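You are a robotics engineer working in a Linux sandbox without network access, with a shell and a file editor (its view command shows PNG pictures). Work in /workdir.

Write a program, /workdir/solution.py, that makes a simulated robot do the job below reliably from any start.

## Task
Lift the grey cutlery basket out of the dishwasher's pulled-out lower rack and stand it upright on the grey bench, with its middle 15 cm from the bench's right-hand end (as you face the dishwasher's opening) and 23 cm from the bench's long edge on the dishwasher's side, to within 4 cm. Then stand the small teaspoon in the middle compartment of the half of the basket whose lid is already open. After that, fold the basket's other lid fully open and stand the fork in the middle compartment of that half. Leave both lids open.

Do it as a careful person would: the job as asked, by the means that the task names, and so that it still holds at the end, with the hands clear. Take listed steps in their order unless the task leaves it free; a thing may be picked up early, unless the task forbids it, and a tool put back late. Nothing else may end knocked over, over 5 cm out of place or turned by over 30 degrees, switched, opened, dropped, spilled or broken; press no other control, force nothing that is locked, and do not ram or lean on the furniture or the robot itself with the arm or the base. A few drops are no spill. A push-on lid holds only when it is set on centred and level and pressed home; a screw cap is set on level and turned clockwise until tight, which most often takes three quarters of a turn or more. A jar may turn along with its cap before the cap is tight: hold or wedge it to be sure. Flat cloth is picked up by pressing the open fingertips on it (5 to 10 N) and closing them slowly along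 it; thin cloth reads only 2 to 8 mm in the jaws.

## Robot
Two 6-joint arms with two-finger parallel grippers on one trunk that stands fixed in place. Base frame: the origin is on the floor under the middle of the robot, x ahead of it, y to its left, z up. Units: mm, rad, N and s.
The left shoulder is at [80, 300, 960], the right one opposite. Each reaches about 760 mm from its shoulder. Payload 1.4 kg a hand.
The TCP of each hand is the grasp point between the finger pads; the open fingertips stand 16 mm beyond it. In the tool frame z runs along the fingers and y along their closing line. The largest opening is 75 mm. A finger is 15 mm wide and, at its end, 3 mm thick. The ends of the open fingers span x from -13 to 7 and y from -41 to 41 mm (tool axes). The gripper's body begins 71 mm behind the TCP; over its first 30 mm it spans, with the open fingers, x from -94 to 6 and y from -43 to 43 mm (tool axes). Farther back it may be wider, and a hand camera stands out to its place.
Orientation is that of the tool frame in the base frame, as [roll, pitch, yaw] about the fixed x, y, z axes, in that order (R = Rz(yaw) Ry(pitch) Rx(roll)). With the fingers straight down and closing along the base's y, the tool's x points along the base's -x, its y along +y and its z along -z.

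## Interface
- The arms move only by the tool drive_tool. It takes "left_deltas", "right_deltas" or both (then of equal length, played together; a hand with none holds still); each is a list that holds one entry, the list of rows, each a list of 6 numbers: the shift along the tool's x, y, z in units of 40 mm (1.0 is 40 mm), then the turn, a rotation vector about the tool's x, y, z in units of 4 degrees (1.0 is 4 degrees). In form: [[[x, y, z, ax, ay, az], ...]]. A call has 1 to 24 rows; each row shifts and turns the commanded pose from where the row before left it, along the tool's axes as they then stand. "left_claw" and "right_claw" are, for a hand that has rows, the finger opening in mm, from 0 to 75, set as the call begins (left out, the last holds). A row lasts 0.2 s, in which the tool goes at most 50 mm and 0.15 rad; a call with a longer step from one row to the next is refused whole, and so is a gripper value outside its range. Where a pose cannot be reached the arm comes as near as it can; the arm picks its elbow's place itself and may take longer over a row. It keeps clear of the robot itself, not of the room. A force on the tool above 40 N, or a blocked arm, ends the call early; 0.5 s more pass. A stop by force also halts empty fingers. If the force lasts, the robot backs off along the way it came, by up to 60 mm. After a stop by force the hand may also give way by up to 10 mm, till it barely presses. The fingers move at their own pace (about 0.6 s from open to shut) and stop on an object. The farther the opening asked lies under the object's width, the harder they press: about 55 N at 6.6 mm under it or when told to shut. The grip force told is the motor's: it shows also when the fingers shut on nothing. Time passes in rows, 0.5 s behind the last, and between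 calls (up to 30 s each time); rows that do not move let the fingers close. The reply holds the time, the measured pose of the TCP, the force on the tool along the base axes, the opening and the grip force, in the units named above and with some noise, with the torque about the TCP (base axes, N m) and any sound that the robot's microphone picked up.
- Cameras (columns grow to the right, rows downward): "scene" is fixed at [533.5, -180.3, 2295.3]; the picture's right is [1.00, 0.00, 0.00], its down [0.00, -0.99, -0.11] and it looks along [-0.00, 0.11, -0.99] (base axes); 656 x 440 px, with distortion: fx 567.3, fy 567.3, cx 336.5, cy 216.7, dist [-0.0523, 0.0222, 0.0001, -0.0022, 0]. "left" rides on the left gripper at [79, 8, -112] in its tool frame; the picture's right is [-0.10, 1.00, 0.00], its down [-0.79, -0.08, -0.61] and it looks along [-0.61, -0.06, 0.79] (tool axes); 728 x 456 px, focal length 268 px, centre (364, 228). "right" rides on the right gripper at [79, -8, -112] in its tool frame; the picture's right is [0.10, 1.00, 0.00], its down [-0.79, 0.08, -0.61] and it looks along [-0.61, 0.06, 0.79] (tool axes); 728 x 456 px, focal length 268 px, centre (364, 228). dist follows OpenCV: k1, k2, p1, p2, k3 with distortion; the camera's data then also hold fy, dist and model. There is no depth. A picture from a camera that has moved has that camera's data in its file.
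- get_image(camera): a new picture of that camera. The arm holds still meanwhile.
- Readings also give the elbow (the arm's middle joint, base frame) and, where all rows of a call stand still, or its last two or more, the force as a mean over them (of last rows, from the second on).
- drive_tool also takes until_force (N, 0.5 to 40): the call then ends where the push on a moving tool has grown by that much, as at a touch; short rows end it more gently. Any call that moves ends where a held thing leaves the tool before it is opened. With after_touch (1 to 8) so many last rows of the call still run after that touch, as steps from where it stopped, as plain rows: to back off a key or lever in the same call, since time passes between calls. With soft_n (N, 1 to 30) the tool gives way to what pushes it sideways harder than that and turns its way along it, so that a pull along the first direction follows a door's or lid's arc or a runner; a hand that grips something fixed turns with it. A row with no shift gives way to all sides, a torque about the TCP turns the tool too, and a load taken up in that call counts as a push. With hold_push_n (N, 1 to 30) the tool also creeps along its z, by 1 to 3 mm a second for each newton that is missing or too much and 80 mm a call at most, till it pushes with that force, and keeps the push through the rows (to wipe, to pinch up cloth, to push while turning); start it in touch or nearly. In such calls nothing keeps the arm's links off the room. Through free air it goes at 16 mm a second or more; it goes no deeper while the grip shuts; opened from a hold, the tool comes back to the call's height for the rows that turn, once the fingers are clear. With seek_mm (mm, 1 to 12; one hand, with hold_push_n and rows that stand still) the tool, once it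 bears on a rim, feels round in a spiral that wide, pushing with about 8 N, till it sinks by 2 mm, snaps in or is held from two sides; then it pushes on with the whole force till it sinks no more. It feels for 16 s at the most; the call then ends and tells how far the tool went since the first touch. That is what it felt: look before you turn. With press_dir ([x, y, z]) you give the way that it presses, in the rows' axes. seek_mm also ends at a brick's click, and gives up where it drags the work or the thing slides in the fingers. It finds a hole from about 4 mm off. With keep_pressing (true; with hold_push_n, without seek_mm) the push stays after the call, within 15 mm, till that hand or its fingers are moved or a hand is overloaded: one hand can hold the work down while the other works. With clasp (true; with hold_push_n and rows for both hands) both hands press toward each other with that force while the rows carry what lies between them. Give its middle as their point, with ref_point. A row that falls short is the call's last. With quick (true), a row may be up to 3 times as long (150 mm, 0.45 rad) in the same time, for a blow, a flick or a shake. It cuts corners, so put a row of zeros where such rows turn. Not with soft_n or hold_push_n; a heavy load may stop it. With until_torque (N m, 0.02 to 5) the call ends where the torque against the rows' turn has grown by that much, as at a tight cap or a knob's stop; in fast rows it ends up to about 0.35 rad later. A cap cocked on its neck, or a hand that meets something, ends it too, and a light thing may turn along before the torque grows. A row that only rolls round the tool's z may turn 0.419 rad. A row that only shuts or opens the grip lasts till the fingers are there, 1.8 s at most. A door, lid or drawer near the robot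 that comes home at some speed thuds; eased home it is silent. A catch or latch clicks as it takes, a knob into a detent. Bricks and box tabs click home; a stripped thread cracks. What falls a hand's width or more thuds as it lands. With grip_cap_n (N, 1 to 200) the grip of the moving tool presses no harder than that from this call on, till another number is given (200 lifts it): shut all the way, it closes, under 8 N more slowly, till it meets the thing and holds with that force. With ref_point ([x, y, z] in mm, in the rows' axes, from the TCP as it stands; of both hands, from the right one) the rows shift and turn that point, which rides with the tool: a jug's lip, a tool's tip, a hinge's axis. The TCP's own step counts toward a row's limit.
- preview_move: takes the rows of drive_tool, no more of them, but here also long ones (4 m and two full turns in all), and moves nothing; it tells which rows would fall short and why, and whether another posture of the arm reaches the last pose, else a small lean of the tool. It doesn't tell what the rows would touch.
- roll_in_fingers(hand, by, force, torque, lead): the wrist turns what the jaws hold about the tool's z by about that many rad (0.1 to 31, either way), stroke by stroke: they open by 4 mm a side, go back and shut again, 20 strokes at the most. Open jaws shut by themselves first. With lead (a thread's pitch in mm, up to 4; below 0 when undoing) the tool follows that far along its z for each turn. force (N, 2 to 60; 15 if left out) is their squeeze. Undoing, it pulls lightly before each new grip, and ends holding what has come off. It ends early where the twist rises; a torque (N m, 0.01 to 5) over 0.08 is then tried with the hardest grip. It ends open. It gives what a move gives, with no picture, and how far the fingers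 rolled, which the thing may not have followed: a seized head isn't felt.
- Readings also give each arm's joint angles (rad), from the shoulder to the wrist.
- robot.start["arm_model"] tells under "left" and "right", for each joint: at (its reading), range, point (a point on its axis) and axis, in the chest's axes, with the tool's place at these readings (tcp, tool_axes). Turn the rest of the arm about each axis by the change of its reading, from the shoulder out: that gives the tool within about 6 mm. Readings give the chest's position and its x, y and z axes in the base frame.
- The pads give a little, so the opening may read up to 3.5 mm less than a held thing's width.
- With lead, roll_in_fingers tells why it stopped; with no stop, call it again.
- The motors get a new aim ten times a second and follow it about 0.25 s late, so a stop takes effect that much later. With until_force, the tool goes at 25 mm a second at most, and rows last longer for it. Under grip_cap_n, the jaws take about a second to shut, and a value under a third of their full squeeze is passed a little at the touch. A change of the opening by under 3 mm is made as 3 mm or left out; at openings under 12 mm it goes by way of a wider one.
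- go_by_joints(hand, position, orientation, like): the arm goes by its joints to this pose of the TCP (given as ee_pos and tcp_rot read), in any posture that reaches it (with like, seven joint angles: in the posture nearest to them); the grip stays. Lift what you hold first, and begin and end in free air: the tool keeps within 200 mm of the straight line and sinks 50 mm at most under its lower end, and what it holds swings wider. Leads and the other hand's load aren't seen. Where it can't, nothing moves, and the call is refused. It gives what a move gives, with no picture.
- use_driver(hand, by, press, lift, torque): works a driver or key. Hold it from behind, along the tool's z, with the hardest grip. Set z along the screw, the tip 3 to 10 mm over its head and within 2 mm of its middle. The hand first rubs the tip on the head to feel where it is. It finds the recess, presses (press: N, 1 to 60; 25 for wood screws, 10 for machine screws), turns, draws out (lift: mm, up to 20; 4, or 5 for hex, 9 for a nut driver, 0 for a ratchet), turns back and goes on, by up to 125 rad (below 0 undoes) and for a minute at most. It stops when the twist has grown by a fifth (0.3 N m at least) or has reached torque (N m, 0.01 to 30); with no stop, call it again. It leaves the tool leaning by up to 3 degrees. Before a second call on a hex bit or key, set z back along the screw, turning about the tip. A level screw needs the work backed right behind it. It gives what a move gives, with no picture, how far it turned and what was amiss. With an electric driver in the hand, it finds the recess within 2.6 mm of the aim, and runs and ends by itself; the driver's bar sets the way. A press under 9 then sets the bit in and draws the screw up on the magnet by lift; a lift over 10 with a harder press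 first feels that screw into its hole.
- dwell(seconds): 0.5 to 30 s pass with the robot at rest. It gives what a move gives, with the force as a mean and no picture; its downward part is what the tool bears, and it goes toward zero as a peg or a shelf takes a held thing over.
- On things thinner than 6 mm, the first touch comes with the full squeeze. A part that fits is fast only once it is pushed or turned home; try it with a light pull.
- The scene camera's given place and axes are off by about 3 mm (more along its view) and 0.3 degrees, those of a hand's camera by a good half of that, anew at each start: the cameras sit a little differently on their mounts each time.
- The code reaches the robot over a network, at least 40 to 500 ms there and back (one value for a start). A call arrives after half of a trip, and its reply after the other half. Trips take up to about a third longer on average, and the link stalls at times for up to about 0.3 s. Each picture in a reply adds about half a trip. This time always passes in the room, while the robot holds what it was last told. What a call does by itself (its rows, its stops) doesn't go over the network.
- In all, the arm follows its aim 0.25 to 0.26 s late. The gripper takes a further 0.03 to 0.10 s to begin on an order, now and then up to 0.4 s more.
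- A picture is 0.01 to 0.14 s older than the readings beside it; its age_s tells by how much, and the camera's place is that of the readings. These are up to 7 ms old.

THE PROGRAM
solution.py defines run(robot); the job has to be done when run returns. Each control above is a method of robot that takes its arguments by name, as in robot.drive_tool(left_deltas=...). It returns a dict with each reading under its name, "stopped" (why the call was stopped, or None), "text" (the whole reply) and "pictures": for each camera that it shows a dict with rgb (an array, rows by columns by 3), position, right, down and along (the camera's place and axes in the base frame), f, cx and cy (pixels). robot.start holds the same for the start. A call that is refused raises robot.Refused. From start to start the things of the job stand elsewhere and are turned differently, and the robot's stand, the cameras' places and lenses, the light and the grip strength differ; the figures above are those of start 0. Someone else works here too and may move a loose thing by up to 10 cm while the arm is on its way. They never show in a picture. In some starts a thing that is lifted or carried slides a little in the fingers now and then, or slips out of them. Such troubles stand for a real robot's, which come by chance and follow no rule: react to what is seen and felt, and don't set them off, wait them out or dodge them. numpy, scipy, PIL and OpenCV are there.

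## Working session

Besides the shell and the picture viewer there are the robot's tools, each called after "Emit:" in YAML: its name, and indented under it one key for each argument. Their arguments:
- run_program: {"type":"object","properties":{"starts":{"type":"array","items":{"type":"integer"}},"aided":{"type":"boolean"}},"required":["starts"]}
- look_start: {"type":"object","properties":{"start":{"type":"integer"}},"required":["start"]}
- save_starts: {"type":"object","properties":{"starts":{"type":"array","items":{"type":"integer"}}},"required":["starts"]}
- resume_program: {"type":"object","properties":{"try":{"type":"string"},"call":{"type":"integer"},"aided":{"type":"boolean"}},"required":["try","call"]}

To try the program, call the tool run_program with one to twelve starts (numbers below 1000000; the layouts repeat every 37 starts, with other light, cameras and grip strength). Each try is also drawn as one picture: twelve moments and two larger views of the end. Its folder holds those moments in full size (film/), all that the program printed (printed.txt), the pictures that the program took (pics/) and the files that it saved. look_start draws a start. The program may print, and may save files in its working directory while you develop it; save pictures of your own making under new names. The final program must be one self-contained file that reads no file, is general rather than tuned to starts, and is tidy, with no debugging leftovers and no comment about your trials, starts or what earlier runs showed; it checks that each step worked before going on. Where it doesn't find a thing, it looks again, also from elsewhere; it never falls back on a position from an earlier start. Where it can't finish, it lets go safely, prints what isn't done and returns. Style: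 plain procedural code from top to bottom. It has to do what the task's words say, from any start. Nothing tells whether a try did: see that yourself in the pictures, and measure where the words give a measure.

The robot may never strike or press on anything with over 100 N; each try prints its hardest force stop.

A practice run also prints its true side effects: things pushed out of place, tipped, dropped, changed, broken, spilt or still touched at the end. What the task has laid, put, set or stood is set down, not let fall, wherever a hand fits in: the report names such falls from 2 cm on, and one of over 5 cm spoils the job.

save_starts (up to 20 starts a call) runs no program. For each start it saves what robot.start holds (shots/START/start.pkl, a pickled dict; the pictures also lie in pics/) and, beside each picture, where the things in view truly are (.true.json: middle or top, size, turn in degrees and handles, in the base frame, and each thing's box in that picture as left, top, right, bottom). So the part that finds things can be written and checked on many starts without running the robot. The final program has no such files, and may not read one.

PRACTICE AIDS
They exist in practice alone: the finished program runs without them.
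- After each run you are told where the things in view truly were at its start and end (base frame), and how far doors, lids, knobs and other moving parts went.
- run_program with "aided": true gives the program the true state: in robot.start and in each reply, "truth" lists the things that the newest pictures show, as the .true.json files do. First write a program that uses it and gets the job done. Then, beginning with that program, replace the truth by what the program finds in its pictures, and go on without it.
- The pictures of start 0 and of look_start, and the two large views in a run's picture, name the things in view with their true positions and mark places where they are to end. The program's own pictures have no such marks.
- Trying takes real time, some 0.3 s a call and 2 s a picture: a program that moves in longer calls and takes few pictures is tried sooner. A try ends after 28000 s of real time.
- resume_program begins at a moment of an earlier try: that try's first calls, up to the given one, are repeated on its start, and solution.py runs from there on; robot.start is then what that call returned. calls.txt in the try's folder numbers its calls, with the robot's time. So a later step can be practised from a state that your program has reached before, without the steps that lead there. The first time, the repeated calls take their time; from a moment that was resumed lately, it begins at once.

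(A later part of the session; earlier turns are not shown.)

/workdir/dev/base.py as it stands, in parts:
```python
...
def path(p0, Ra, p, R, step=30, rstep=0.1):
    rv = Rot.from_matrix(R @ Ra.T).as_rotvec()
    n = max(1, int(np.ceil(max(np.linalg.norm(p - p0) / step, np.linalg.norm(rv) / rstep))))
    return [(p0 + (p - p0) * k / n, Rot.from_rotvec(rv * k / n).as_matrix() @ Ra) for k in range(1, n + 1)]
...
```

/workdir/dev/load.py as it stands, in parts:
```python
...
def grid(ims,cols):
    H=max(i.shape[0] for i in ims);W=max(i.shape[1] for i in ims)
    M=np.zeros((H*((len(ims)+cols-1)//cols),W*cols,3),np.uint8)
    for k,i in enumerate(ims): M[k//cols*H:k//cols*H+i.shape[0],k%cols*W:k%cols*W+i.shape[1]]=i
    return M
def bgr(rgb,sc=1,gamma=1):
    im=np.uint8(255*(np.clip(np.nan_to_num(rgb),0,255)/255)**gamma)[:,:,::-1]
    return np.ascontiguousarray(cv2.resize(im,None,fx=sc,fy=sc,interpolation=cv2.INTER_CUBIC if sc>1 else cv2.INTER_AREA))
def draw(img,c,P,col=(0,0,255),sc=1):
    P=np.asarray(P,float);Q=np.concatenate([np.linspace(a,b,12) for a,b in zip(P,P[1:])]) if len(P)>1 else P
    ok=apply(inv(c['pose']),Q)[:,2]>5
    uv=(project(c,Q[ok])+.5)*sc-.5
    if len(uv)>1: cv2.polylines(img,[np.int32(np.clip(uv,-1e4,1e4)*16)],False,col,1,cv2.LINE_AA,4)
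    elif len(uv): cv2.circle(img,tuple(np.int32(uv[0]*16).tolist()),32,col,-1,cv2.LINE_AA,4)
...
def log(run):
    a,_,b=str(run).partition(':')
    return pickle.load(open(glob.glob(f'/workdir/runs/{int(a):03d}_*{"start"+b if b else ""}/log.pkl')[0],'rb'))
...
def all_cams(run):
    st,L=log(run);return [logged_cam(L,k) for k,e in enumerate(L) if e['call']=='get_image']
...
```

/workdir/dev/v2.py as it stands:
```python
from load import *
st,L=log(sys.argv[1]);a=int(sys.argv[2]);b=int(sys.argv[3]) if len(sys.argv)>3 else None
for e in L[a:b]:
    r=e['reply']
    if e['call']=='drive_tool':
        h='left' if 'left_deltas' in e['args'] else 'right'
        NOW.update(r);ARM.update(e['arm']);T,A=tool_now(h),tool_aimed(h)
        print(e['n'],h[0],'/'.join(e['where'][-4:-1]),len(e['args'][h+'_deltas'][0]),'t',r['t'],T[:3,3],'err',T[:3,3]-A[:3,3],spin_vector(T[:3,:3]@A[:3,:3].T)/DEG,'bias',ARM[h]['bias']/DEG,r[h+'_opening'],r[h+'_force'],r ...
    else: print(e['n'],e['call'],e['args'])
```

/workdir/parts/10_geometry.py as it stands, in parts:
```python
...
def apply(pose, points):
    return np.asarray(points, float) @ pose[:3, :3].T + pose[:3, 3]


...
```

Emit:
run_program:
  starts: [21,5]
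  aided: true

```text
start 21: the program ran to its end; ended at 81 s after 48 calls; force stops 0; side effects: basket tipped; basket was dropped, not set down; cutlery basket was let fall 17 cm into its place; picture: runs/015_start21/film.png
truly, at the start (base frame, mm): cutlery basket middle [696.0, -236.0, 946.0], turned 165.0 degrees; loading bench top [1000.0, 85.0, 710.0], turned -180.0 degrees; teaspoon middle [476.0, 231.0, 717.0], turned -117.0 degrees; right basket lid middle [649.0, -224.0, 965.0], turned to -0.0 degrees (shut 0.0, open 86.0); fork middle [309.0, 191.0, 721.0], turned 81.0 degrees; basket middle right well top [659.0, -226.0, 840.0], turned 165.0 degrees; steel dishwasher lower rack middle [710.0, -292.0, 880.0], slid to 525.0 (shut 0.0, open 525.0); left basket lid middle [710.0, -240.0, 1001.0], turned to 86.0 degrees (shut 0.0, open 86.0); steel dishwasher door middle [717.0, -266.0, 764.0], turned to 90.0 degrees (shut 0.0, open 90.0)
truly, at the end (base frame, mm): cutlery basket middle [289.0, -131.0, 823.0], turned 28.0 degrees; loading bench top [1000.0, 85.0, 710.0], turned -180.0 degrees; teaspoon middle [476.0, 231.0, 717.0], turned -117.0 degrees; basket middle left well top [305.0, -243.0, 823.0], turned 28.0 degrees; right basket lid middle [324.0, -92.0, 824.0], turned to 0.0 degrees (shut 0.0, open 86.0); fork middle [309.0, 191.0, 721.0], turned 81.0 degrees; left basket lid middle [251.0, -89.0, 824.0], turned to 86.0 degrees (shut 0.0, open 86.0)
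truly, parts that move: right basket lid turns from 0 (shut) to 86 (open) degrees: -0 at the start, -0 to -0 on the way, 0 at the end; steel dishwasher lower rack slides from 0 (shut) to 525 (open) mm: 525 at the start, 525 to 525 on the way, 525 at the end; left basket lid turns from 0 (shut) to 86 (open) degrees: 86 at the start, 85.9 to 86 on the way, 86 at the end; steel dishwasher door turns from 0 (shut) to 90 (open) degrees: 90 at the start, 90 to 90 on the way, 90 at the end; steel dishwasher tablet cover slides from 0 (shut) to 66 (open) mm: 66 at the start, 66 to 66 on the way, 66 at the end; steel dishwasher cover release key slides from 0 (shut) to 2 (open) mm: -0 at the start, -0 to -0 on the way, -0 at the end
find teaspoon [471.8 229.2 710. ] {'teaspoon': array([483.5, 239.2])}
find fork [304.7 190.  710. ] {'fork': array([312.1, 188.6])}
stand [328.4 -34.5 710. ] -104.80000000000001 worth 22.06097412109375 22.06097412109375 23.193880236334465 5
carry right [-56.8  -5.    0. ] 1.0 6.0 [328.4 -34.5 710. ] -104.80000000000001 23.193880236334465
28 lifted r t 60.6 p [ 687.4 -225.6 1218.1] err [  3.    1.  -34.3] [-0.8  5.1  0.4] F [-8.5, -0.6, -7.6] open 13.3
Setback: the right arm was stopped: stopped in row 15 (right hand): the held thing left the tool; the commanded pose is now the measured one
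Setback: the basket is not to be seen standing anywhere
Setback: the basket is not to be seen standing anywhere
Setback: the basket is not to be seen standing anywhere
Setback: the basket is not to be seen standing anywhere
Setback: the basket is not to be seen standing anywhere
Not done: stand the basket on the bench; see that the first lid is open; stand the teaspoon in the basket; see that the basket is still in its place; open the second lid; stand the fork in the basket; check the result

start 5: the program ran to its end; ended at 984 s after 537 calls; force stops 0; side effects: none; picture: runs/015_start5/film.png
truly, at the start (base frame, mm): cutlery basket middle [696.0, -286.0, 946.0], turned 165.0 degrees; loading bench top [1000.0, 35.0, 710.0], turned -180.0 degrees; teaspoon middle [509.0, 199.0, 717.0], turned 136.0 degrees; right basket lid middle [649.0, -274.0, 965.0], turned to -0.0 degrees (shut 0.0, open 86.0); fork middle [321.0, 310.0, 721.0], turned -20.0 degrees; steel dishwasher lower rack middle [710.0, -342.0, 880.0], slid to 525.0 (shut 0.0, open 525.0); left basket lid middle [710.0, -290.0, 1001.0], turned to 86.0 degrees (shut 0.0, open 86.0); steel dishwasher door middle [717.0, -316.0, 764.0], turned to 90.0 degrees (shut 0.0, open 90.0)
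truly, at the end (base frame, mm): cutlery basket middle [351.0, -66.0, 819.0], turned -105.0 degrees; loading bench top [1000.0, 35.0, 710.0], turned -180.0 degrees; teaspoon middle [354.0, -15.0, 776.0], turned -62.0 degrees; right basket lid middle [347.0, -80.0, 874.0], turned to 86.0 degrees (shut 0.0, open 86.0); fork middle [327.0, 288.0, 721.0], turned -106.0 degrees; basket middle right well top [341.0, -104.0, 713.0], turned -105.0 degrees; left basket lid middle [355.0, -52.0, 874.0], turned to 86.0 degrees (shut 0.0, open 86.0)
truly, parts that move: right basket lid turns from 0 (shut) to 86 (open) degrees: -0 at the start, -0 to 86 on the way, 86 at the end; steel dishwasher lower rack slides from 0 (shut) to 525 (open) mm: 525 at the start, 525 to 525 on the way, 525 at the end; left basket lid turns from 0 (shut) to 86 (open) degrees: 86 at the start, 85.7 to 86 on the way, 86 at the end; steel dishwasher door turns from 0 (shut) to 90 (open) degrees: 90 at the start, 90 to 90 on the way, 90 at the end; steel dishwasher tablet cover slides from 0 (shut) to 66 (open) mm: 66 at the start, 66 to 66 on the way, 66 at the end; steel dishwasher cover release key slides from 0 (shut) to 2 (open) mm: -0 at the start, -0 to -0 on the way, -0 at the end
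10. ] {'fork': array([315.1, 276.4])}
fork options 13r48/-72 13r56/-72 13r64/-72 13r74/-72 13r74/-72u 13r48/-56 13r56/-56 13r64/-56 13r74/-56 12r48/-56u 12r56/-56u 12r64/-56u 12r48/-72u 12r64/-72u 11r56/-72u 10l56/-72 10l64/-72 [-205.2 -205.2 -205.2 -205.2 -205.2 -205.2 -205.2 -205.2 -205.2 -205.2 -205.2 -205.2 -205.2 -205.2 -205.2   30.    30. ]
fork seen [316.2 278.  706.9] -104.15033934705605
fork tracked [317.  281.4 707.1] -104.60658225143197 0.2306767926948185
422 touch l t 765.3 p [336.7 358.  724. ] err [0.1 1.2 8.1] [-0.4  0.5  0.1] F [-2.5, -1.6, 6.1] open 49.7
sits [-78.3  -2.   16.9] [-78.    0.   18.9] 10.1
in hand 0.59 [1.  3.8 0.7] [ 1.2 -0.5  2. ] tip [0.8 6.8 1.5]
in hand 0.39 [ 0.9 -0.2  1. ] [-0.1 -0.6 -0.8] tip [ 0.6 -1.5  2.1]
Setback: the basket is not where it was
find fork [321.5 292.2 710. ] {'fork': array([320.9, 280.2])}
fork options 13r48/-72 13r56/-72 13r64/-72 13r74/-72 13r74/-72u 13r48/-56 13r56/-56 13r64/-56 13r74/-56 12r48/-56u 12r56/-56u 12r64/-56u 12r48/-72u 12r64/-72u 11r56/-72u 10l56/-72 10l64/-72 [-205.2 -205.2 -205.2 -205.2 -205.2 -205.2 -205.2 -205.2 -205.2 -205.2 -205.2 -205.2 -205.2 -205.2 -205.2   30.    30. ]
fork seen [319.1 280.5 707.3] -103.75452253575014
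fork tracked [319.5 283.5 707.6] -104.35671851788908 0.3143746719275665
466 touch l t 849.1 p [339.5 359.1 724.2] err [0.6 0.1 7.8] [-0.4 -0.1  0.1] F [-1.7, -0.8, 6.1] open 49.9
sits [-77.5  -2.3  16.4] [-78.    0.   18.9] 10.1
in hand 0.59 [1.1 3.5 0.9] [ 1.6 -0.5  1.8] tip [0.8 5.9 1.8]
in hand 0.41 [0.6 0.1 0.1] [ 0.7 -0.1 -0.5] tip [ 0.6 -1.1  0.2]
Setback: the basket is not where it was
find fork [324.2 297.2 710. ] {'fork': array([323.7, 285.9])}
fork options 13r48/-72 13r56/-72 13r64/-72 13r74/-72 13r74/-72u 13r48/-56 13r56/-56 13r64/-56 13r74/-56 12r48/-56u 12r56/-56u 12r64/-56u 12r48/-72u 12r64/-72u 11r56/-72u 10l56/-72 10l64/-72 [-205.2 -205.2 -205.2 -205.2 -205.2 -205.2 -205.2 -205.2 -205.2 -205.2 -205.2 -205.2 -205.2 -205.2 -205.2   30.    30. ]
fork seen [321.3 286.1 707.6] -104.30201845373313
fork tracked [322.6 287.7 708.2] -104.93571796294877 0.27558867295475026
511 touch l t 935.7 p [344.2 363.7 724.3] err [1.5 0.7 7.3] [-0.   0.  -0.1] F [-3.2, -0.3, 6.0] open 49.9
sits [-78.3  -0.5  16. ] [-78.    0.   18.9] 10.1
in hand 0.69 [-0.6  2.4 -2.6] [0.1 2.  0.5] tip [ 0.1  3.3 -6. ]
in hand 0.36 [-0.   0.2 -4.6] [-0.3  2.8 -0.6] tip [ 0.9 -0.6 -9.3]
Setback: the basket is not where it was
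Not done: stand the fork in the basket; check the result
```

View /workdir/runs/015_start21/film.png

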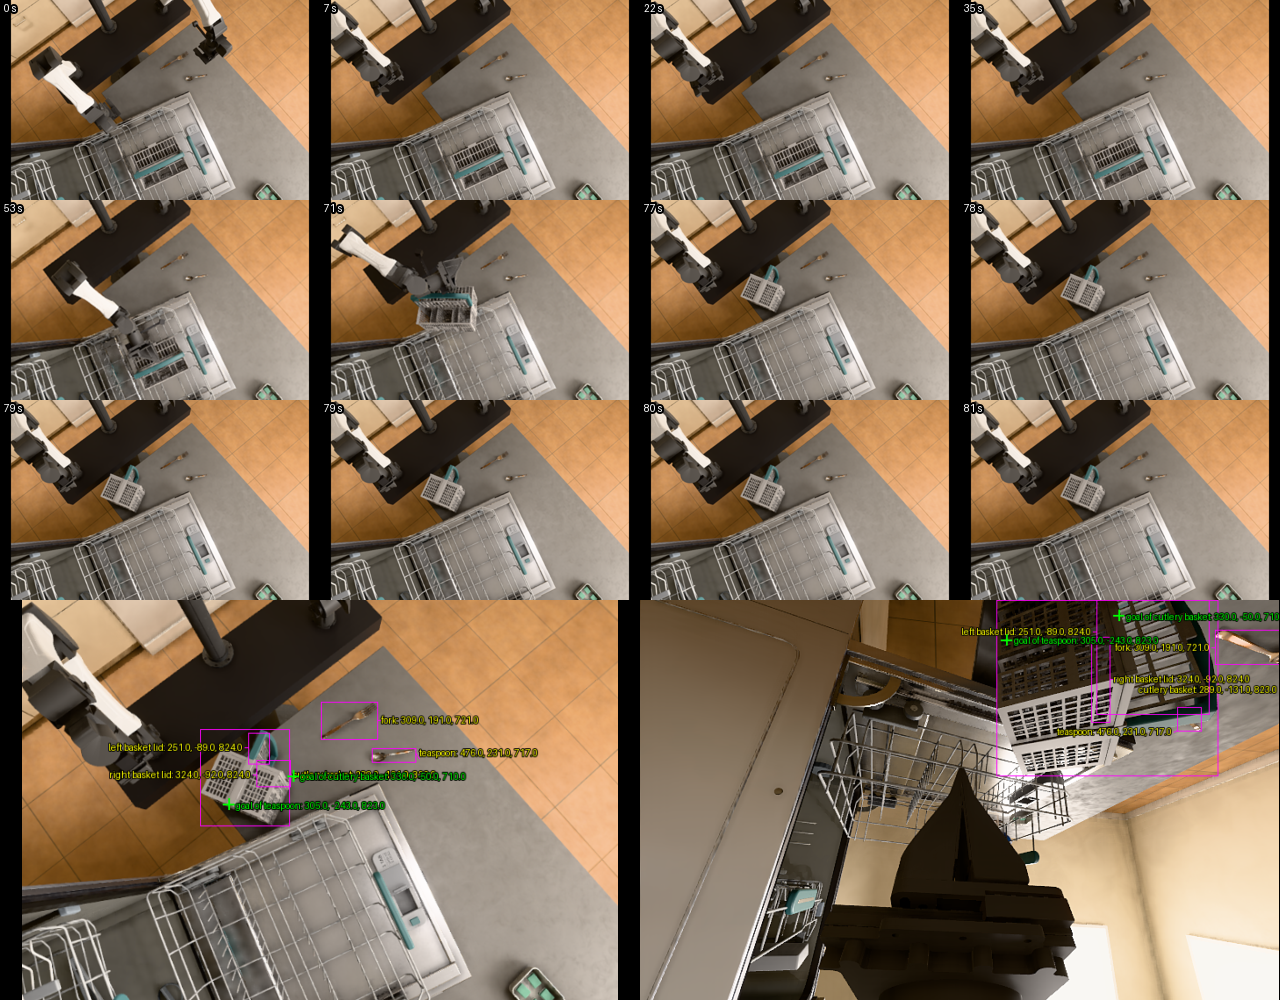

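```bash
cd /workdir; export OMP_NUM_THREADS=1 OPENBLAS_NUM_THREADS=1; python3 dev/v2.py 15:21 14 34; python3 - <<'P'
import sys;sys.path.insert(0,'dev')
from load import *
st,L=log('15:21')
for e in L[26:31]: print(e['n'],e['reply']['text'][:700].replace('\n',' | '));print()
P
ls runs/015_start21/film
```

```text
15 r measure_basket/look_from/travel 19 t 42.3 [ 539.9 -174.6 1107. ] err [-0.7  0.3 -0.1] [-0.2 -0.1  0.1] bias [0. 0. 0. 0. 0. 0.] 75.0 [-8.8, -5.2, -6.4]  
16 get_image {'camera': 'right'}
17 r move_basket/take_basket/travel 20 t 47.5 [ 615.3 -164.1 1055.4] err [ 0.1 -2.9  4.4] [-0.2 -0.1 -0.3] bias [0. 0. 0. 0. 0. 0.] 75.0 [0.1, 0.4, 2.5]  
18 r take_basket/travel/settle 1 t 48.3 [ 614.7 -158.7 1049.9] err [-0.5  2.5 -1.2] [-0.1 -0.1  0.4] bias [ 0.2  0.5  0.2 -0.6 -0.1  0.2] 75.0 [-1.6, -1.5, 3.1]  
19 get_image {'camera': 'right'}
20 r move_basket/take_basket/travel 2 t 49.9 [ 639.3 -215.6 1050.9] err [-0.9  2.  -1.6] [ 0.  -0.2  0.4] bias [ 0.2  0.5  0.2 -0.6 -0.1  0.2] 44.9 [-4.0, 0.0, 2.9]  
21 r move_basket/take_basket/glide 1 t 50.7 [ 658.1 -218.8 1050.8] err [-1.8  2.7 -1.7] [ 0.  -0.1  0.5] bias [ 0.2  0.5  0.2 -0.6 -0.1  0.2] 44.9 [-6.3, -0.3, 0.2]  
22 r take_basket/glide/settle 1 t 51.5 [ 660.7 -221.6 1050.3] err [ 0.9 -0.  -2.2] [-0.1  0.2 -0. ] bias [ 0.1  0.5 -0.4  0.1  0.2  0.2] 44.9 [-5.6, -1.0, 2.1]  
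23 r take_basket/glide/settle 1 t 52.3 [ 660.6 -221.7 1050.9] err [ 0.7 -0.1 -1.6] [ 0.3  0.3 -0.2] bias [ 0.1  0.2 -0.3  0.2  0.2  0.3] 44.9 [2.1, -0.2, -1.3]  
24 r take_basket/glide/settle 1 t 53.0 [ 660.6 -221.  1051.9] err [ 0.7  0.6 -0.6] [-0.1 -0.   0.3] bias [ 0.   0.1 -0.1 -0.2 -0.1 -0. ] 44.9 [2.9, 1.5, 0.4]  
25 r move_basket/take_basket/glide 3 t 54.2 [ 683.8 -225.2 1055.4] err [-0.5  1.4  2.9] [-0.1 -0.6  0.1] bias [ 0.   0.1 -0.1 -0.2 -0.1 -0. ] 44.9 [-6.0, 0.2, -0.7]  
26 r take_basket/glide/settle 1 t 55.0 [ 684.5 -226.7 1053.6] err [ 0.1 -0.2  1.1] [ 0.1 -0.  -0. ] bias [-0.1  0.2 -0.2  0.4 -0.1  0.1] 44.9 [-2.6, 0.1, 1.4]  
27 r take_basket/take_hold/set_claw 3 t 56.6 [ 685.1 -226.2 1051. ] err [ 0.8  0.4 -1.4] [-0.2  0.3  0.3] bias [-0.1  0.2 -0.2  0.4 -0.1  0.1] 13.4 [-4.4, 0.0, 0.1]  
28 r move_basket/take_basket/glide 17 t 60.6 [ 687.4 -225.6 1218.1] err [  3.    1.  -34.3] [-0.8  5.1  0.4] bias [-0.1  0.2 -0.2  0.4 -0.1  0.1] 13.3 [-8.5, -0.6, -7.6]  
29 r move_basket/set_basket_down/glide 24 t 66.2 [ 436.4 -169.  1218. ] err [ 104.2 -145.2    0.6] [ -4.5  -6.  -54.9] bias [-0.1  0.2 -0.2  0.4 -0.1  0.1] 14.0 [5.3, -4.2, 2.6]  
30 r move_basket/set_basket_down/glide 15 t 70.1 [ 337.4  -32.4 1216.4] err [ 5.2 -8.7 -1. ] [ 0.  -0.6 -3.1] bias [-0.1  0.2 -0.2  0.4 -0.1  0.1] 0.0 [-0.4, -0.1, 0.8] stopped in row 15 (right hand): the held thing left the tool; the commanded pose is now the measured one 
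31 r recover/come_free/set_claw 3 t 71.3 [ 337.3  -32.5 1216.4] err [-0.1 -0.  -0. ] [-0.1  0.   0.1] bias [0. 0. 0. 0. 0. 0.] 0.0 [-0.4, -0.8, -0.1]  
32 r recover/come_free/retrace 7 t 73.3 [ 356.7  -63.4 1221.5] err [-1.5  1.3  0.5] [-0.2  0.   0.6] bias [0. 0. 0. 0. 0. 0.] 0.0 [-7.8, 0.8, 9.0]  
33 r look_from_above/park/travel 15 t 76.9 [ 189.7 -301.7 1081.6] err [ 1.8 -0.5  1.8] [ 0.1 -0.5  0. ] bias [0. 0. 0. 0. 0. 0.] 0.0 [0.3, 2.2, 2.9]  
34 get_image {'camera': 'scene'}
27 t: 56.6 | left_ee_pos: [197.0, 300.8, 1075.8] | left_tcp_rot: [3.14, 0.617, -3.141] | left_force: [1.5, -0.3, 0.2] | left_mean force: [0.71, -0.39, 1.31] | left_wrist_torque: [-0.05, -0.04, 0.0] | left_opening: 75.0 | left_gripper_force: 0.0 | left_joint angles: [-0.007, -0.792, 0.0, 1.958, 1.358, 1.569, -0.005] | left_elbow: [-108.1, 298.9, 1145.1] | right_ee_pos: [671.2, -228.8, 1077.1] | right_tcp_rot: [1.499, -0.017, 1.383] | right_force: [-4.4, 0.0, 0.1] | right_mean force: [-3.52, -0.03, 0.29] | right_wrist_torque: [-0.14, -0.17, -0.02] | right_opening: 13.4 | right_gripper_force: 51.9 | right_joint angles: [0.133, 0.529, 0.0, 1.819, -0.853, 1.892, 1.566] | right_elbow: [212.0, -280.1, 1188.1] | right joints allow a turn a

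28 t: 60.6 | left_ee_pos: [196.9, 300.8, 1075.7] | left_tcp_rot: [3.14, 0.617, -3.141] | left_force: [0.5, -0.6, 0.8] | left_wrist_torque: [-0.04, -0.04, 0.0] | left_opening: 75.0 | left_gripper_force: 0.1 | left_joint angles: [-0.007, -0.792, 0.0, 1.958, 1.358, 1.569, -0.005] | left_elbow: [-108.1, 298.9, 1145.1] | right_ee_pos: [675.8, -227.9, 1242.4] | right_tcp_rot: [1.579, 0.009, 1.384] | right_force: [-8.5, -0.6, -7.6] | right_wrist_torque: [0.06, -0.15, -0.02] | right_opening: 13.3 | right_gripper_force: 52.1 | right_joint angles: [0.134, 0.412, 0.0, 1.227, -0.059, 1.892, 1.566] | right_elbow: [185.1, -282.9, 1201.9] | right joints allow a turn about the tool's z of: [0.349, -3.491] | chest position: [-0.1, 0.1, 959.9] | che

29 t: 66.2 | left_ee_pos: [196.8, 300.8, 1075.6] | left_tcp_rot: [3.14, 0.617, -3.141] | left_force: [1.0, -0.5, 0.3] | left_wrist_torque: [-0.06, -0.07, -0.02] | left_opening: 75.0 | left_gripper_force: 0.1 | left_joint angles: [-0.007, -0.792, 0.0, 1.958, 1.358, 1.569, -0.005] | left_elbow: [-108.1, 298.9, 1145.1] | right_ee_pos: [424.4, -170.1, 1227.9] | right_tcp_rot: [1.595, 0.146, 2.007] | right_force: [5.3, -4.2, 2.6] | right_wrist_torque: [-0.96, -0.14, -0.57] | right_opening: 14.0 | right_gripper_force: 52.4 | right_joint angles: [0.089, -0.431, 0.0, 2.082, -0.056, 1.229, 1.417] | right_elbow: [-30.1, -308.1, 1200.1] | right joints allow a turn about the tool's z of: [0.524, -3.491] | chest position: [-0.1, -0.0, 959.9] | 

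30 t: 70.1 | left_ee_pos: [196.9, 300.6, 1075.7] | left_tcp_rot: [-3.141, 0.617, -3.141] | left_force: [0.2, -0.9, 0.2] | left_wrist_torque: [-0.01, -0.01, 0.01] | left_opening: 75.0 | left_gripper_force: 0.1 | left_joint angles: [-0.005, -0.792, 0.0, 1.958, 1.358, 1.567, -0.005] | left_elbow: [-108.1, 298.9, 1145.1] | right_ee_pos: [325.2, -37.5, 1221.7] | right_tcp_rot: [1.628, 0.073, 2.921] | right_force: [-0.4, -0.1, 0.8] | right_wrist_torque: [0.01, 0.01, -0.07] | right_opening: 0.0 | right_gripper_force: 37.5 | right_joint angles: [0.323, -0.223, 0.0, 1.934, -0.028, 0.552, 1.401] | right_elbow: [24.0, -312.0, 1217.0] | right joints allow a turn about the tool's z of: [0.524, -3.491] | chest position: [-0.1, 0.1, 959.9] | ches

31 t: 71.3 | left_ee_pos: [196.9, 300.6, 1075.7] | left_tcp_rot: [-3.141, 0.617, -3.141] | left_force: [-0.3, 0.6, -0.7] | left_mean force: [0.05, -0.21, 0.13] | left_wrist_torque: [0.01, 0.02, 0.0] | left_opening: 75.0 | left_gripper_force: 0.1 | left_joint angles: [-0.005, -0.792, 0.0, 1.958, 1.358, 1.567, -0.005] | left_elbow: [-108.1, 298.9, 1145.1] | right_ee_pos: [325.2, -37.5, 1221.7] | right_tcp_rot: [1.63, 0.073, 2.922] | right_force: [-0.4, -0.8, -0.1] | right_mean force: [-0.12, -0.05, 0.05] | right_wrist_torque: [0.03, -0.04, -0.09] | right_opening: 0.0 | right_gripper_force: 37.1 | right_joint angles: [0.323, -0.223, 0.0, 1.934, -0.028, 0.552, 1.401] | right_elbow: [24.0, -312.0, 1217.0] | right joints allow a turn abo

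00_0s.png
01_7s.png
02_22s.png
03_35s.png
04_53s.png
05_71s.png
06_77s.png
07_78s.png
08_79s.png
09_79s.png
10_80s.png
11_81s.png
```

```bash
cd /workdir; python3 - <<'P'
import cv2,numpy as np,sys
sys.path.insert(0,'dev')
a=cv2.imread('runs/015_start21/film/05_71s.png');print(a.shape)
from load import *
C=all_cams('15:21');ims=[cv2.resize(a,None,fx=1.4,fy=1.4)]
for c in C:
    if c['e']['n'] in (16,19): ims.append(bgr(c['rgb'],1.25,.7))
cv2.imwrite('view/a.png',grid(ims,2))
st,L=log('15:21')
for e in L[26:31]: print(e['n'],[(t['name'],t['centre'],t.get('tilt')) for t in e['reply'].get('truth',[]) if 'cutlery' in t['name']], e['reply']['text'][-400:])
P
```

```text
(400, 640, 3)
27 [('cutlery basket', [696.0, -235.0, 948.0], 1)] .1]
right_mean force: [-3.52, -0.03, 0.29]
right_wrist_torque: [-0.14, -0.17, -0.02]
right_opening: 13.4
right_gripper_force: 51.9
right_joint angles: [0.133, 0.529, 0.0, 1.819, -0.853, 1.892, 1.566]
right_elbow: [212.0, -280.1, 1188.1]
right joints allow a turn about the tool's z of: [0.349, -3.491]
chest position: [-0.1, 0.1, 959.9]
chest axes: [[1.0, 0.0, 0.0], [0.0, 1.0, 0.0], [0.0, 0.0, 1.0]]
28 [('cutlery basket', [690.0, -236.0, 1111.0], 6)] 384]
right_force: [-8.5, -0.6, -7.6]
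right_wrist_torque: [0.06, -0.15, -0.02]
right_opening: 13.3
right_gripper_force: 52.1
right_joint angles: [0.134, 0.412, 0.0, 1.227, -0.059, 1.892, 1.566]
right_elbow: [185.1, -282.9, 1201.9]
right joints allow a turn about the tool's z of: [0.349, -3.491]
chest position: [-0.1, 0.1, 959.9]
chest axes: [[1.0, 0.0, -0.0001], [0.0, 1.0, 0.0], [0.0001, 0.0, 1.0]]
29 [('cutlery basket', [450.0, -199.0, 1102.0], 10)] 07]
right_force: [5.3, -4.2, 2.6]
right_wrist_torque: [-0.96, -0.14, -0.57]
right_opening: 14.0
right_gripper_force: 52.4
right_joint angles: [0.089, -0.431, 0.0, 2.082, -0.056, 1.229, 1.417]
right_elbow: [-30.1, -308.1, 1200.1]
right joints allow a turn about the tool's z of: [0.524, -3.491]
chest position: [-0.1, -0.0, 959.9]
chest axes: [[1.0, 0.0, 0.0], [0.0, 1.0, 0.0002], [0.0, -0.0002, 1.0]]
30 [('cutlery basket', [420.0, -187.0, 1074.0], 16)] right_gripper_force: 37.5
right_joint angles: [0.323, -0.223, 0.0, 1.934, -0.028, 0.552, 1.401]
right_elbow: [24.0, -312.0, 1217.0]
right joints allow a turn about the tool's z of: [0.524, -3.491]
chest position: [-0.1, 0.1, 959.9]
chest axes: [[1.0, 0.0, 0.0], [0.0, 1.0, 0.0], [0.0, 0.0, 1.0]]
stopped in row 15 (right hand): the held thing left the tool; the commanded pose is now the measured one
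31 [('cutlery basket', [420.0, -187.0, 1074.0], 16)] -0.1]
right_mean force: [-0.12, -0.05, 0.05]
right_wrist_torque: [0.03, -0.04, -0.09]
right_opening: 0.0
right_gripper_force: 37.1
right_joint angles: [0.323, -0.223, 0.0, 1.934, -0.028, 0.552, 1.401]
right_elbow: [24.0, -312.0, 1217.0]
right joints allow a turn about the tool's z of: [0.524, -3.491]
chest position: [-0.1, 0.1, 959.9]
chest axes: [[1.0, 0.0, 0.0], [0.0, 1.0, 0.0], [0.0, 0.0, 1.0]]
```

View /workdir/view/a.png

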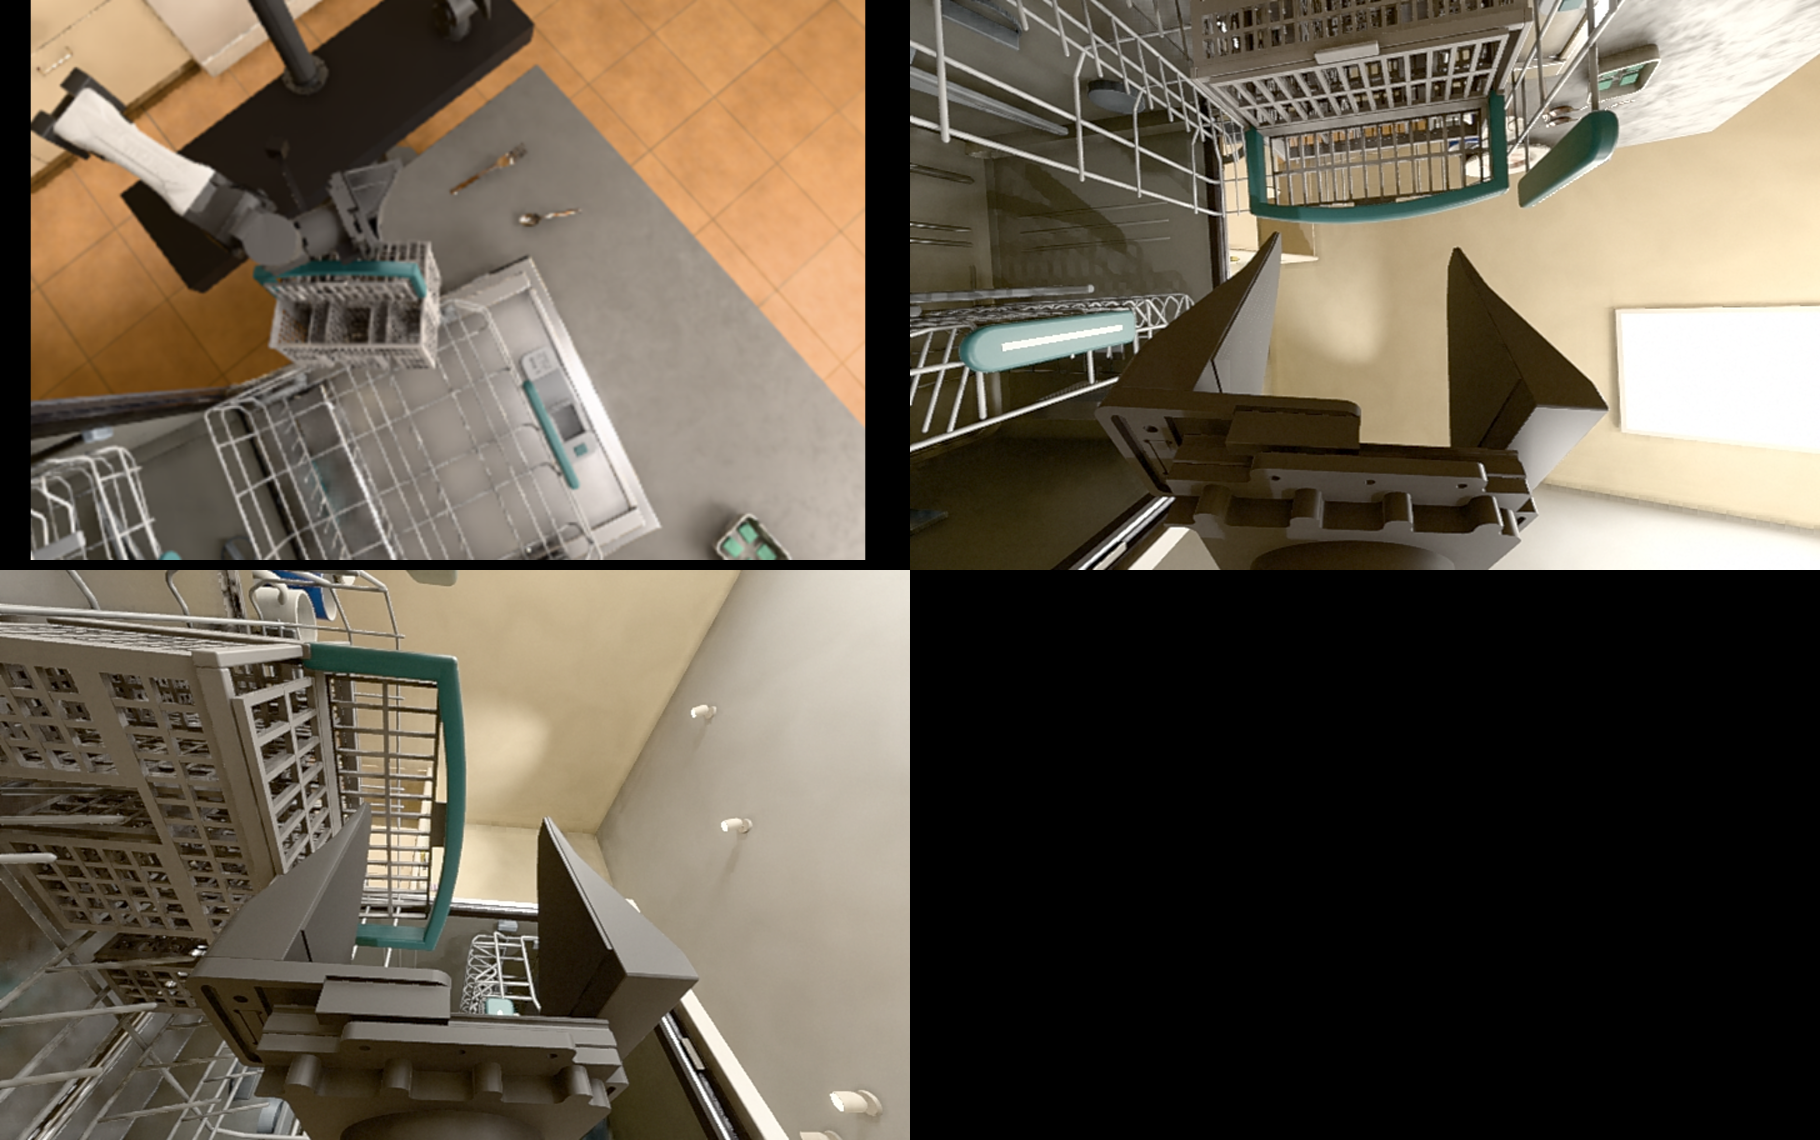

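```bash
cd /workdir; cat > dev/t41.py <<'P'
from load import *
C=all_cams('15:5');ims=[]
print([(c['e']['n'],c['name'],c['e']['where'][-3]) for c in C][:22])
for c in C:
    if c['e']['n'] in map(int,sys.argv[1:]):
        W=c['world']['washer'];im=bgr(c['rgb'],1.3,.7)
        for z,col in ((965,(0,0,255)),(995,(0,255,0))):
            draw(im,c,apply(W,[[-260,-500,z],[-260,8,z],[260,8,z],[260,-500,z]]),col,1.3)
        ims.append(im)
cv2.imwrite('view/a.png',grid(ims,2))
P
python3 dev/t41.py 5 6 9 16
```

```text
[(3, 'scene', 'survey'), (4, 'left', 'attempt'), (5, 'right', 'attempt'), (6, 'scene', 'find_piece'), (8, 'left', 'find_piece'), (10, 'scene', 'find_basket'), (12, 'right', 'measure_basket'), (15, 'right', 'move_basket'), (25, 'scene', 'set_basket_down'), (28, 'scene', 'set_basket_down'), (46, 'scene', 'find_basket'), (48, 'left', 'measure_basket'), (52, 'left', 'pick_up'), (56, 'left', 'stand_piece'), (69, 'left', 'pick_up'), (88, 'left', 'pick_up'), (96, 'left', 'stand_piece'), (98, 'scene', 'find_piece'), (100, 'left', 'find_piece'), (104, 'left', 'pick_up'), (111, 'left', 'stand_piece'), (123, 'left', 'pick_up')]
```

```bash
cd /workdir; python3 dev/t41.py 5 12 15 48 >/dev/null
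```

```text
(no output)
```

View /workdir/view/a.png

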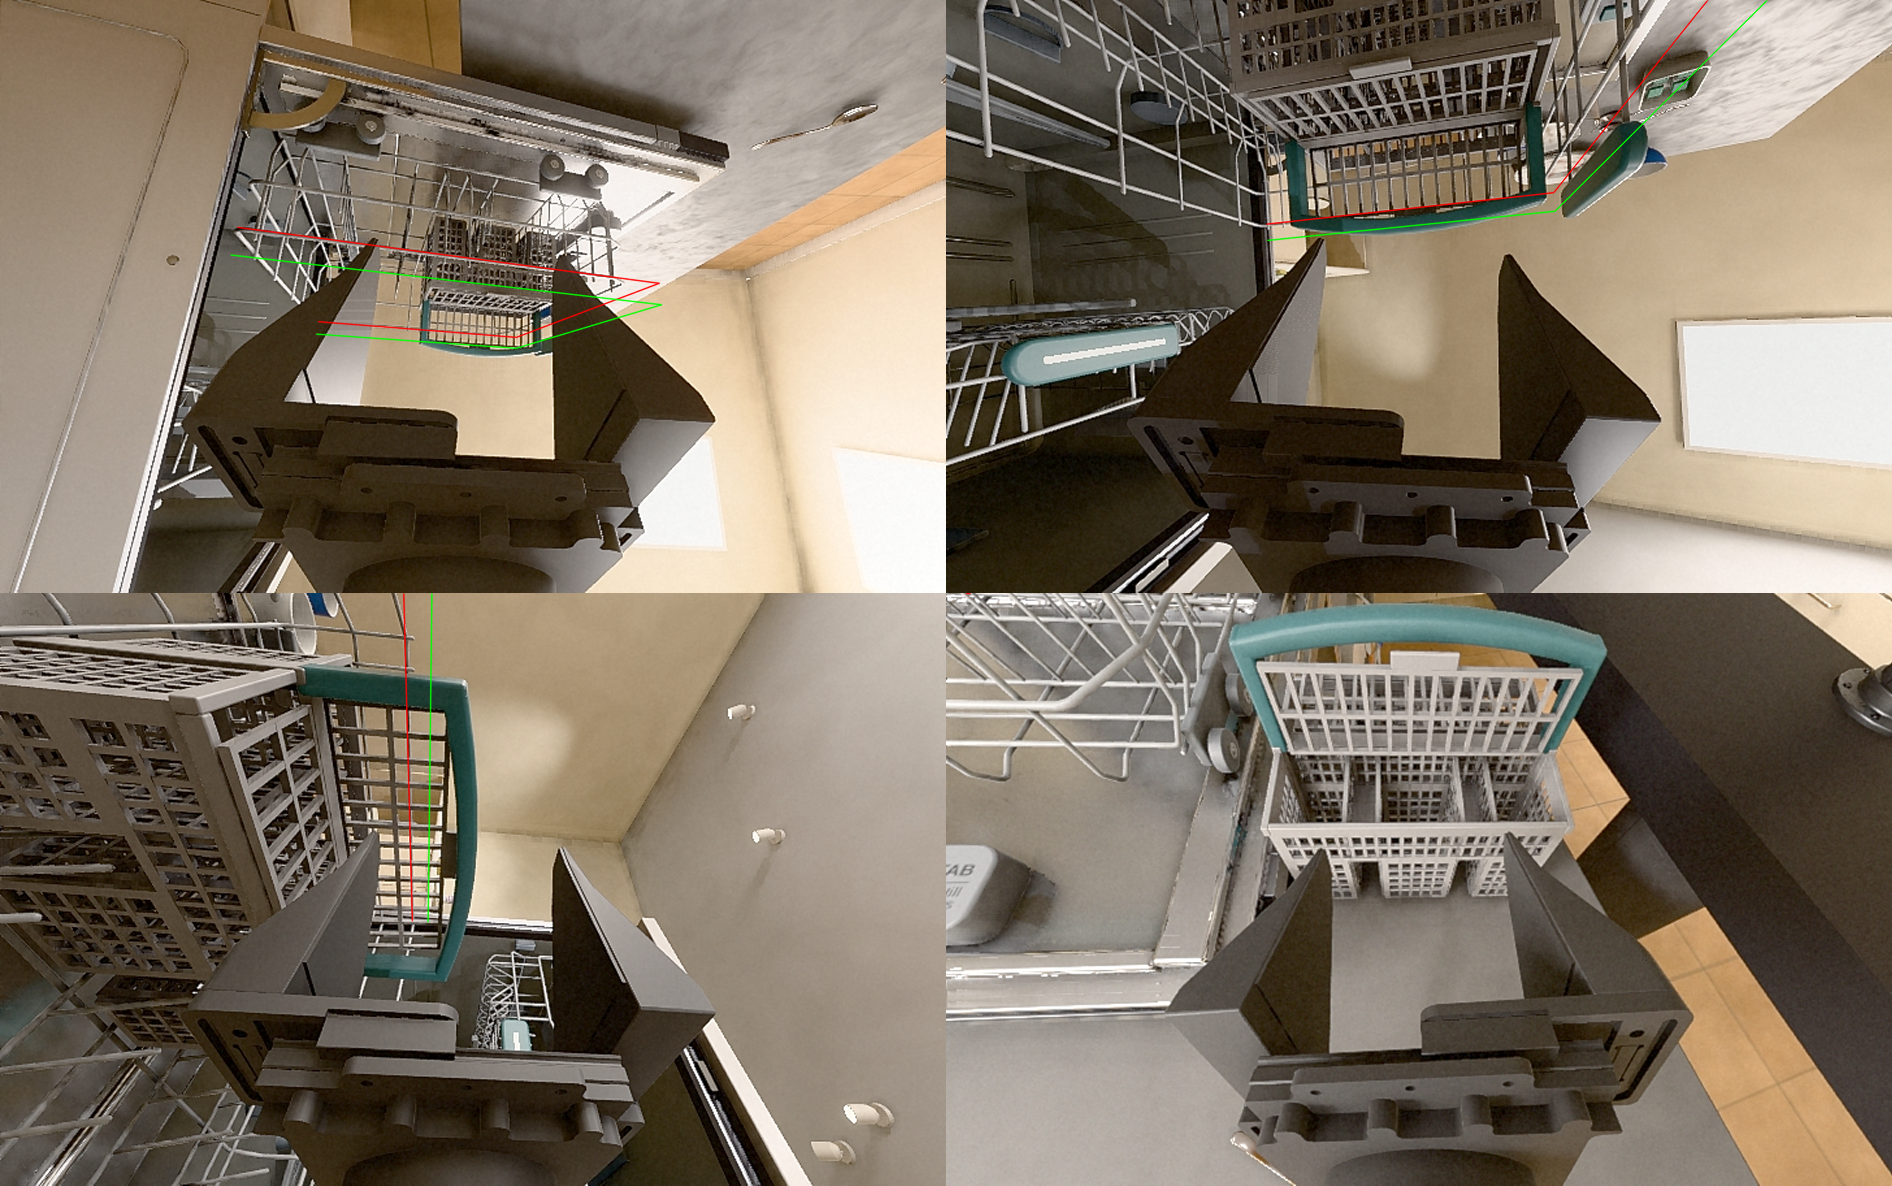

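```bash
cd /workdir; grep -v "^[0-9]* foot\|^find\|tracked\|^sits" runs/015_start5/printed.txt | cut -c1-190 | head -48; python3 dev/v1.py 15:5 "22:40" 0.62 | cut -c1-150
```

```text
stand [333.  -71.7 710. ] -105.0 worth 24.70343017578125 24.70343017578125 23.716814692820414 6
carry right [-57.   0.   0.] 1.0 6.0 [333.  -71.7 710. ] -105.0 23.716814692820414
21 lifted r t 52.9 p [ 694.4 -284.9 1214.1] err [  4.6   1.  -35.7] [-0.5  5.7  0.4] F [-2.3, -0.4, -4.4] open 13.2
held miss [-2.8  4.4 -0. ] 1.2007931714109006
held miss [-0.8  6.8 -0. ] 2.3395952147994814
40 touch r t 78.9 p [350.9 -68.1 930.6] err [ 0.1 -0.7  6.5] [1.  0.6 0.3] F [-2.3, -0.4, 4.6] open 13.0
41 righted r t 80.9 p [347.6 -87.9 926.9] err [ 2.7  1.5 10.1] [1.4 0.1 0.7] F [0.8, 2.4, 4.5] open 13.2
42 let go r t 82.4 p [344.8 -90.5 917.9] err [-0.2 -1.1  1.1] [ 0.5 -0.1  0.4] F [-0.9, 0.7, 1.9] open 36.2
lids [ 1.8 90.2]
teaspoon options 12l48/-48 11l56/-48 11l64/-48 [-205.2 -205.2 -205.2]
relay teaspoon 34.00315475463867 left [481.5 220.1 710. ] -100.1 [-0.5  0.  -0.9]
teaspoon seen [503.2 194.8 709.8] 136.43056744208855
65 touch l t 126.2 p [519.6 179.2 725.9] err [ 0.6 -1.7  5.4] [-0.3 -0.2 -0.1] F [-1.2, 1.2, 4.6] open 49.9
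in hand 0.71 [-0.4  1.7 -2.8] [1.1 2.5 1.1] tip [-0.1  2.9 -5.9]
teaspoon options 12l48/-48 11l56/-48 11l64/-48 [30 30 30]
teaspoon seen [477.7 218.1 709.2] -99.24308496020075
Setback: the teaspoon is not where it was
teaspoon options 12l48/-48 11l56/-48 11l64/-48 [-10.3  -7.2   0. ]
relay teaspoon 30.673938751220703 left [441.4 140.2 710. ] -120.10000000000001 [ 0.  0. -1.]
teaspoon seen [412.  158.1 707.1] -100.3015176020386
119 touch l t 220.5 p [421.1 182.6 722.6] err [ 0.8 -0.1  7.8] [ 0.2 -0.2 -0.1] F [-2.7, 1.0, 6.7] open 49.9
in hand 0.68 [-0.8  1.6 -1.2] [1.5 0.8 2.2] tip [-0.8  4.1 -2.1]
teaspoon options 12l48/-48 11l56/-48 11l64/-48 [ 3.1 30.  30. ]
teaspoon seen [437.7 139.9 708. ] -120.49525324867423
153 touch l t 268.5 p [471.7 188.5 732.9] err [ 4.6 -1.2  4.5] [-0.1 -1.3 -0.1] F [-4.8, -0.9, 2.3] open 49.9
Setback: the left hand does not hold the teaspoon: it is 0.0 mm open
teaspoon options 12l48/-48 11l56/-48 11l64/-48 [-2.7 30.  30. ]
teaspoon seen [438.4 139.4 708.5] -121.07454277576115
180 touch l t 323.1 p [466.6 190.6 723.8] err [-0.6  1.5  7.8] [-0.4  1.   0.2] F [-7.4, 0.4, 5.2] open 49.9
in hand 0.71 [ 3.1  1.7 -1.6] [2.5 1.6 0.3] tip [ 3.3  1.7 -3.6]
Setback: the left arm was stopped: stopped in row 3 (left hand): the held thing left the tool; the commanded pose is now the measured one
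teaspoon options 12l48/-48 11l56/-48 11l64/-48 [-205.2 -205.2 -205.2]
relay teaspoon 28.242889404296875 left [561.5 219.9 710. ] -80.10000000000002 [ 0.  0. -1.]
teaspoon seen [489.  132.7 705.7] -141.3799143121613
210 touch l t 381.8 p [504.2 146.1 733.7] err [ 0.6 -0.7  5.4] [-0.2 -0.4  0. ] F [-1.5, -0.2, 2.2] open 49.9
in hand 0.57 [ 1.5  0.1 -4.3] [-0.2  6.4 -0.9] tip [  2.   -1.  -12.3]
teaspoon options 12l48/-48 11l56/-48 11l64/-48 [30 30 30]
teaspoon seen [565.7 222.6 696.5] -80.2732486293511
237 touch l t 424.6 p [553.8 276.3 730.2] err [1.4 0.  7.9] [-0.3 -0.   0. ] F [-8.3, -1.1, 4.5] open 50.2
in hand 0.63 [-4.   1.5 -3.8] [1.  5.3 0.1] tip [ -3.6   1.5 -10.3]
in hand 0.34 [-4.5  0.7 -2.6] [0.9 3.1 0.1] tip [-4.1  0.7 -6.4]
standing 11.735443115234375 [-52.7 -12.2 133.1]
265 touch [-34.8   7.9   3.6] l t 467.9 p [348.2 -33.3 836.3] err [ 1.7 -2.3  5.8] [-0.8 -0.9 -0.2] F [0.1, -0.6, 2.8] open 8.2
lids [ 1.  88.8]
lid plan 33.440766285422754 right [-54.8   7.7 -13.8]
280 swept r t 499.8 p [ 336.8 -101.2  914.3] err [ 0.8 -0.5 -0.3] [-0.3  0.1  0. ] F [-1.5, -2.3, 3.1] open 0.0
lids [86.5 88.8]
fork options 13r48/-72 13r56/-72 13r64/-72 13r74/-72 13r74/-72u 13r48/-56 13r56/-56 13r64/-56 13r74/-56 12r48/-56u 12r56/-56u 12r64/-56u 12r48/-72u 12r64/-72u 11r56/-72u 10l56/-72 10l64/-72 
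22 141 left ['pick_up', 'look_from', 'look'] B [345.2 -82.4 709.6] -104.6 [ 1.8 90.2] [-0.7  0.6 -0.7  1.  -1.8 -0.4]
23 145 left ['pick_up', 'look'] B [345.2 -82.4 709.6] -104.6 [ 1.8 90.2] [-0.7  0.6 -0.7  1.  -1.9 -0.4]
24 158 scene ['find_piece', 'look_from_above', 'scene_picture'] B [345.2 -82.4 709.6] -104.6 [ 1.8 90.2] 
25 160 left ['find_piece', 'look_from', 'look'] B [345.2 -82.4 709.6] -104.6 [ 1.8 90.2] [-0.7  0.6 -0.7  1.  -1.8 -0.4]
26 164 left ['pick_up', 'look_from', 'look'] B [345.2 -82.4 709.6] -104.6 [ 1.8 90.2] [-0.7  0.6 -0.7  1.  -1.8 -0.4]
27 172 left ['pick_up', 'look'] B [345.2 -82.4 709.6] -104.6 [ 1.8 90.2] [-0.8  0.6 -0.7  1.  -1.9 -0.4]
28 185 left ['pick_up', 'sight_held_piece', 'look'] B [345.2 -82.4 709.6] -104.6 [ 1.8 90.2] [-0.8  0.6 -0.7  1.  -1.9 -0.4]
29 190 scene ['find_piece', 'look_from_above', 'scene_picture'] B [345.2 -82.4 709.6] -104.6 [ 1.8 90.2] 
30 192 left ['find_piece', 'look_from', 'look'] B [345.2 -82.4 709.6] -104.6 [ 1.8 90.2] [-0.8  0.7 -0.8  1.1 -1.9 -0.5]
31 196 left ['pick_up', 'look_from', 'look'] B [345.2 -82.4 709.6] -104.6 [ 1.8 90.2] [-0.8  0.7 -0.8  1.1 -1.9 -0.5]
32 203 left ['pick_up', 'look'] B [345.2 -82.4 709.6] -104.6 [ 1.8 90.2] [-0.8  0.7 -0.8  1.2 -1.9 -0.5]
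33 215 left ['pick_up', 'sight_held_piece', 'look'] B [345.2 -82.4 709.6] -104.6 [ 1.8 90.2] [-0.8  0.7 -0.8  1.2 -1.9 -0.5]
34 230 left ['pick_up', 'look_from', 'look'] B [345.2 -82.4 709.6] -104.6 [ 1.8 90.2] [-0.7  0.7 -0.8  1.2 -1.9 -0.5]
35 234 left ['pick_up', 'look'] B [345.2 -82.4 709.6] -104.6 [ 1.8 90.2] [-0.6  0.7 -0.8  1.2 -1.9 -0.3]
36 244 left ['pick_up', 'sight_held_piece', 'look'] B [345.2 -82.4 709.6] -104.6 [ 1.8 90.2] [-0.6  0.7 -0.8  1.2 -1.9 -0.3]
37 249 left ['put_in_basket', 'sight_held_piece', 'look'] B [342.4 -81.8 710.4] -104.9 [ 1.8 88. ] [-0.6  0.7 -0.8  1.2 -1.9 -0.3]
38 256 left ['put_in_basket', 'look'] B [345.1 -85.4 710.5] -105.0 [ 1.8 88.8] [-0.6  0.7 -0.8  1.2 -1.9 -0.3]
39 266 left ['put_in_basket', 'look'] B [345.1 -85.4 710.5] -105.0 [ 1.8 88.8] [-0.6  0.7 -0.8  1.2 -1.9 -0.3]
```

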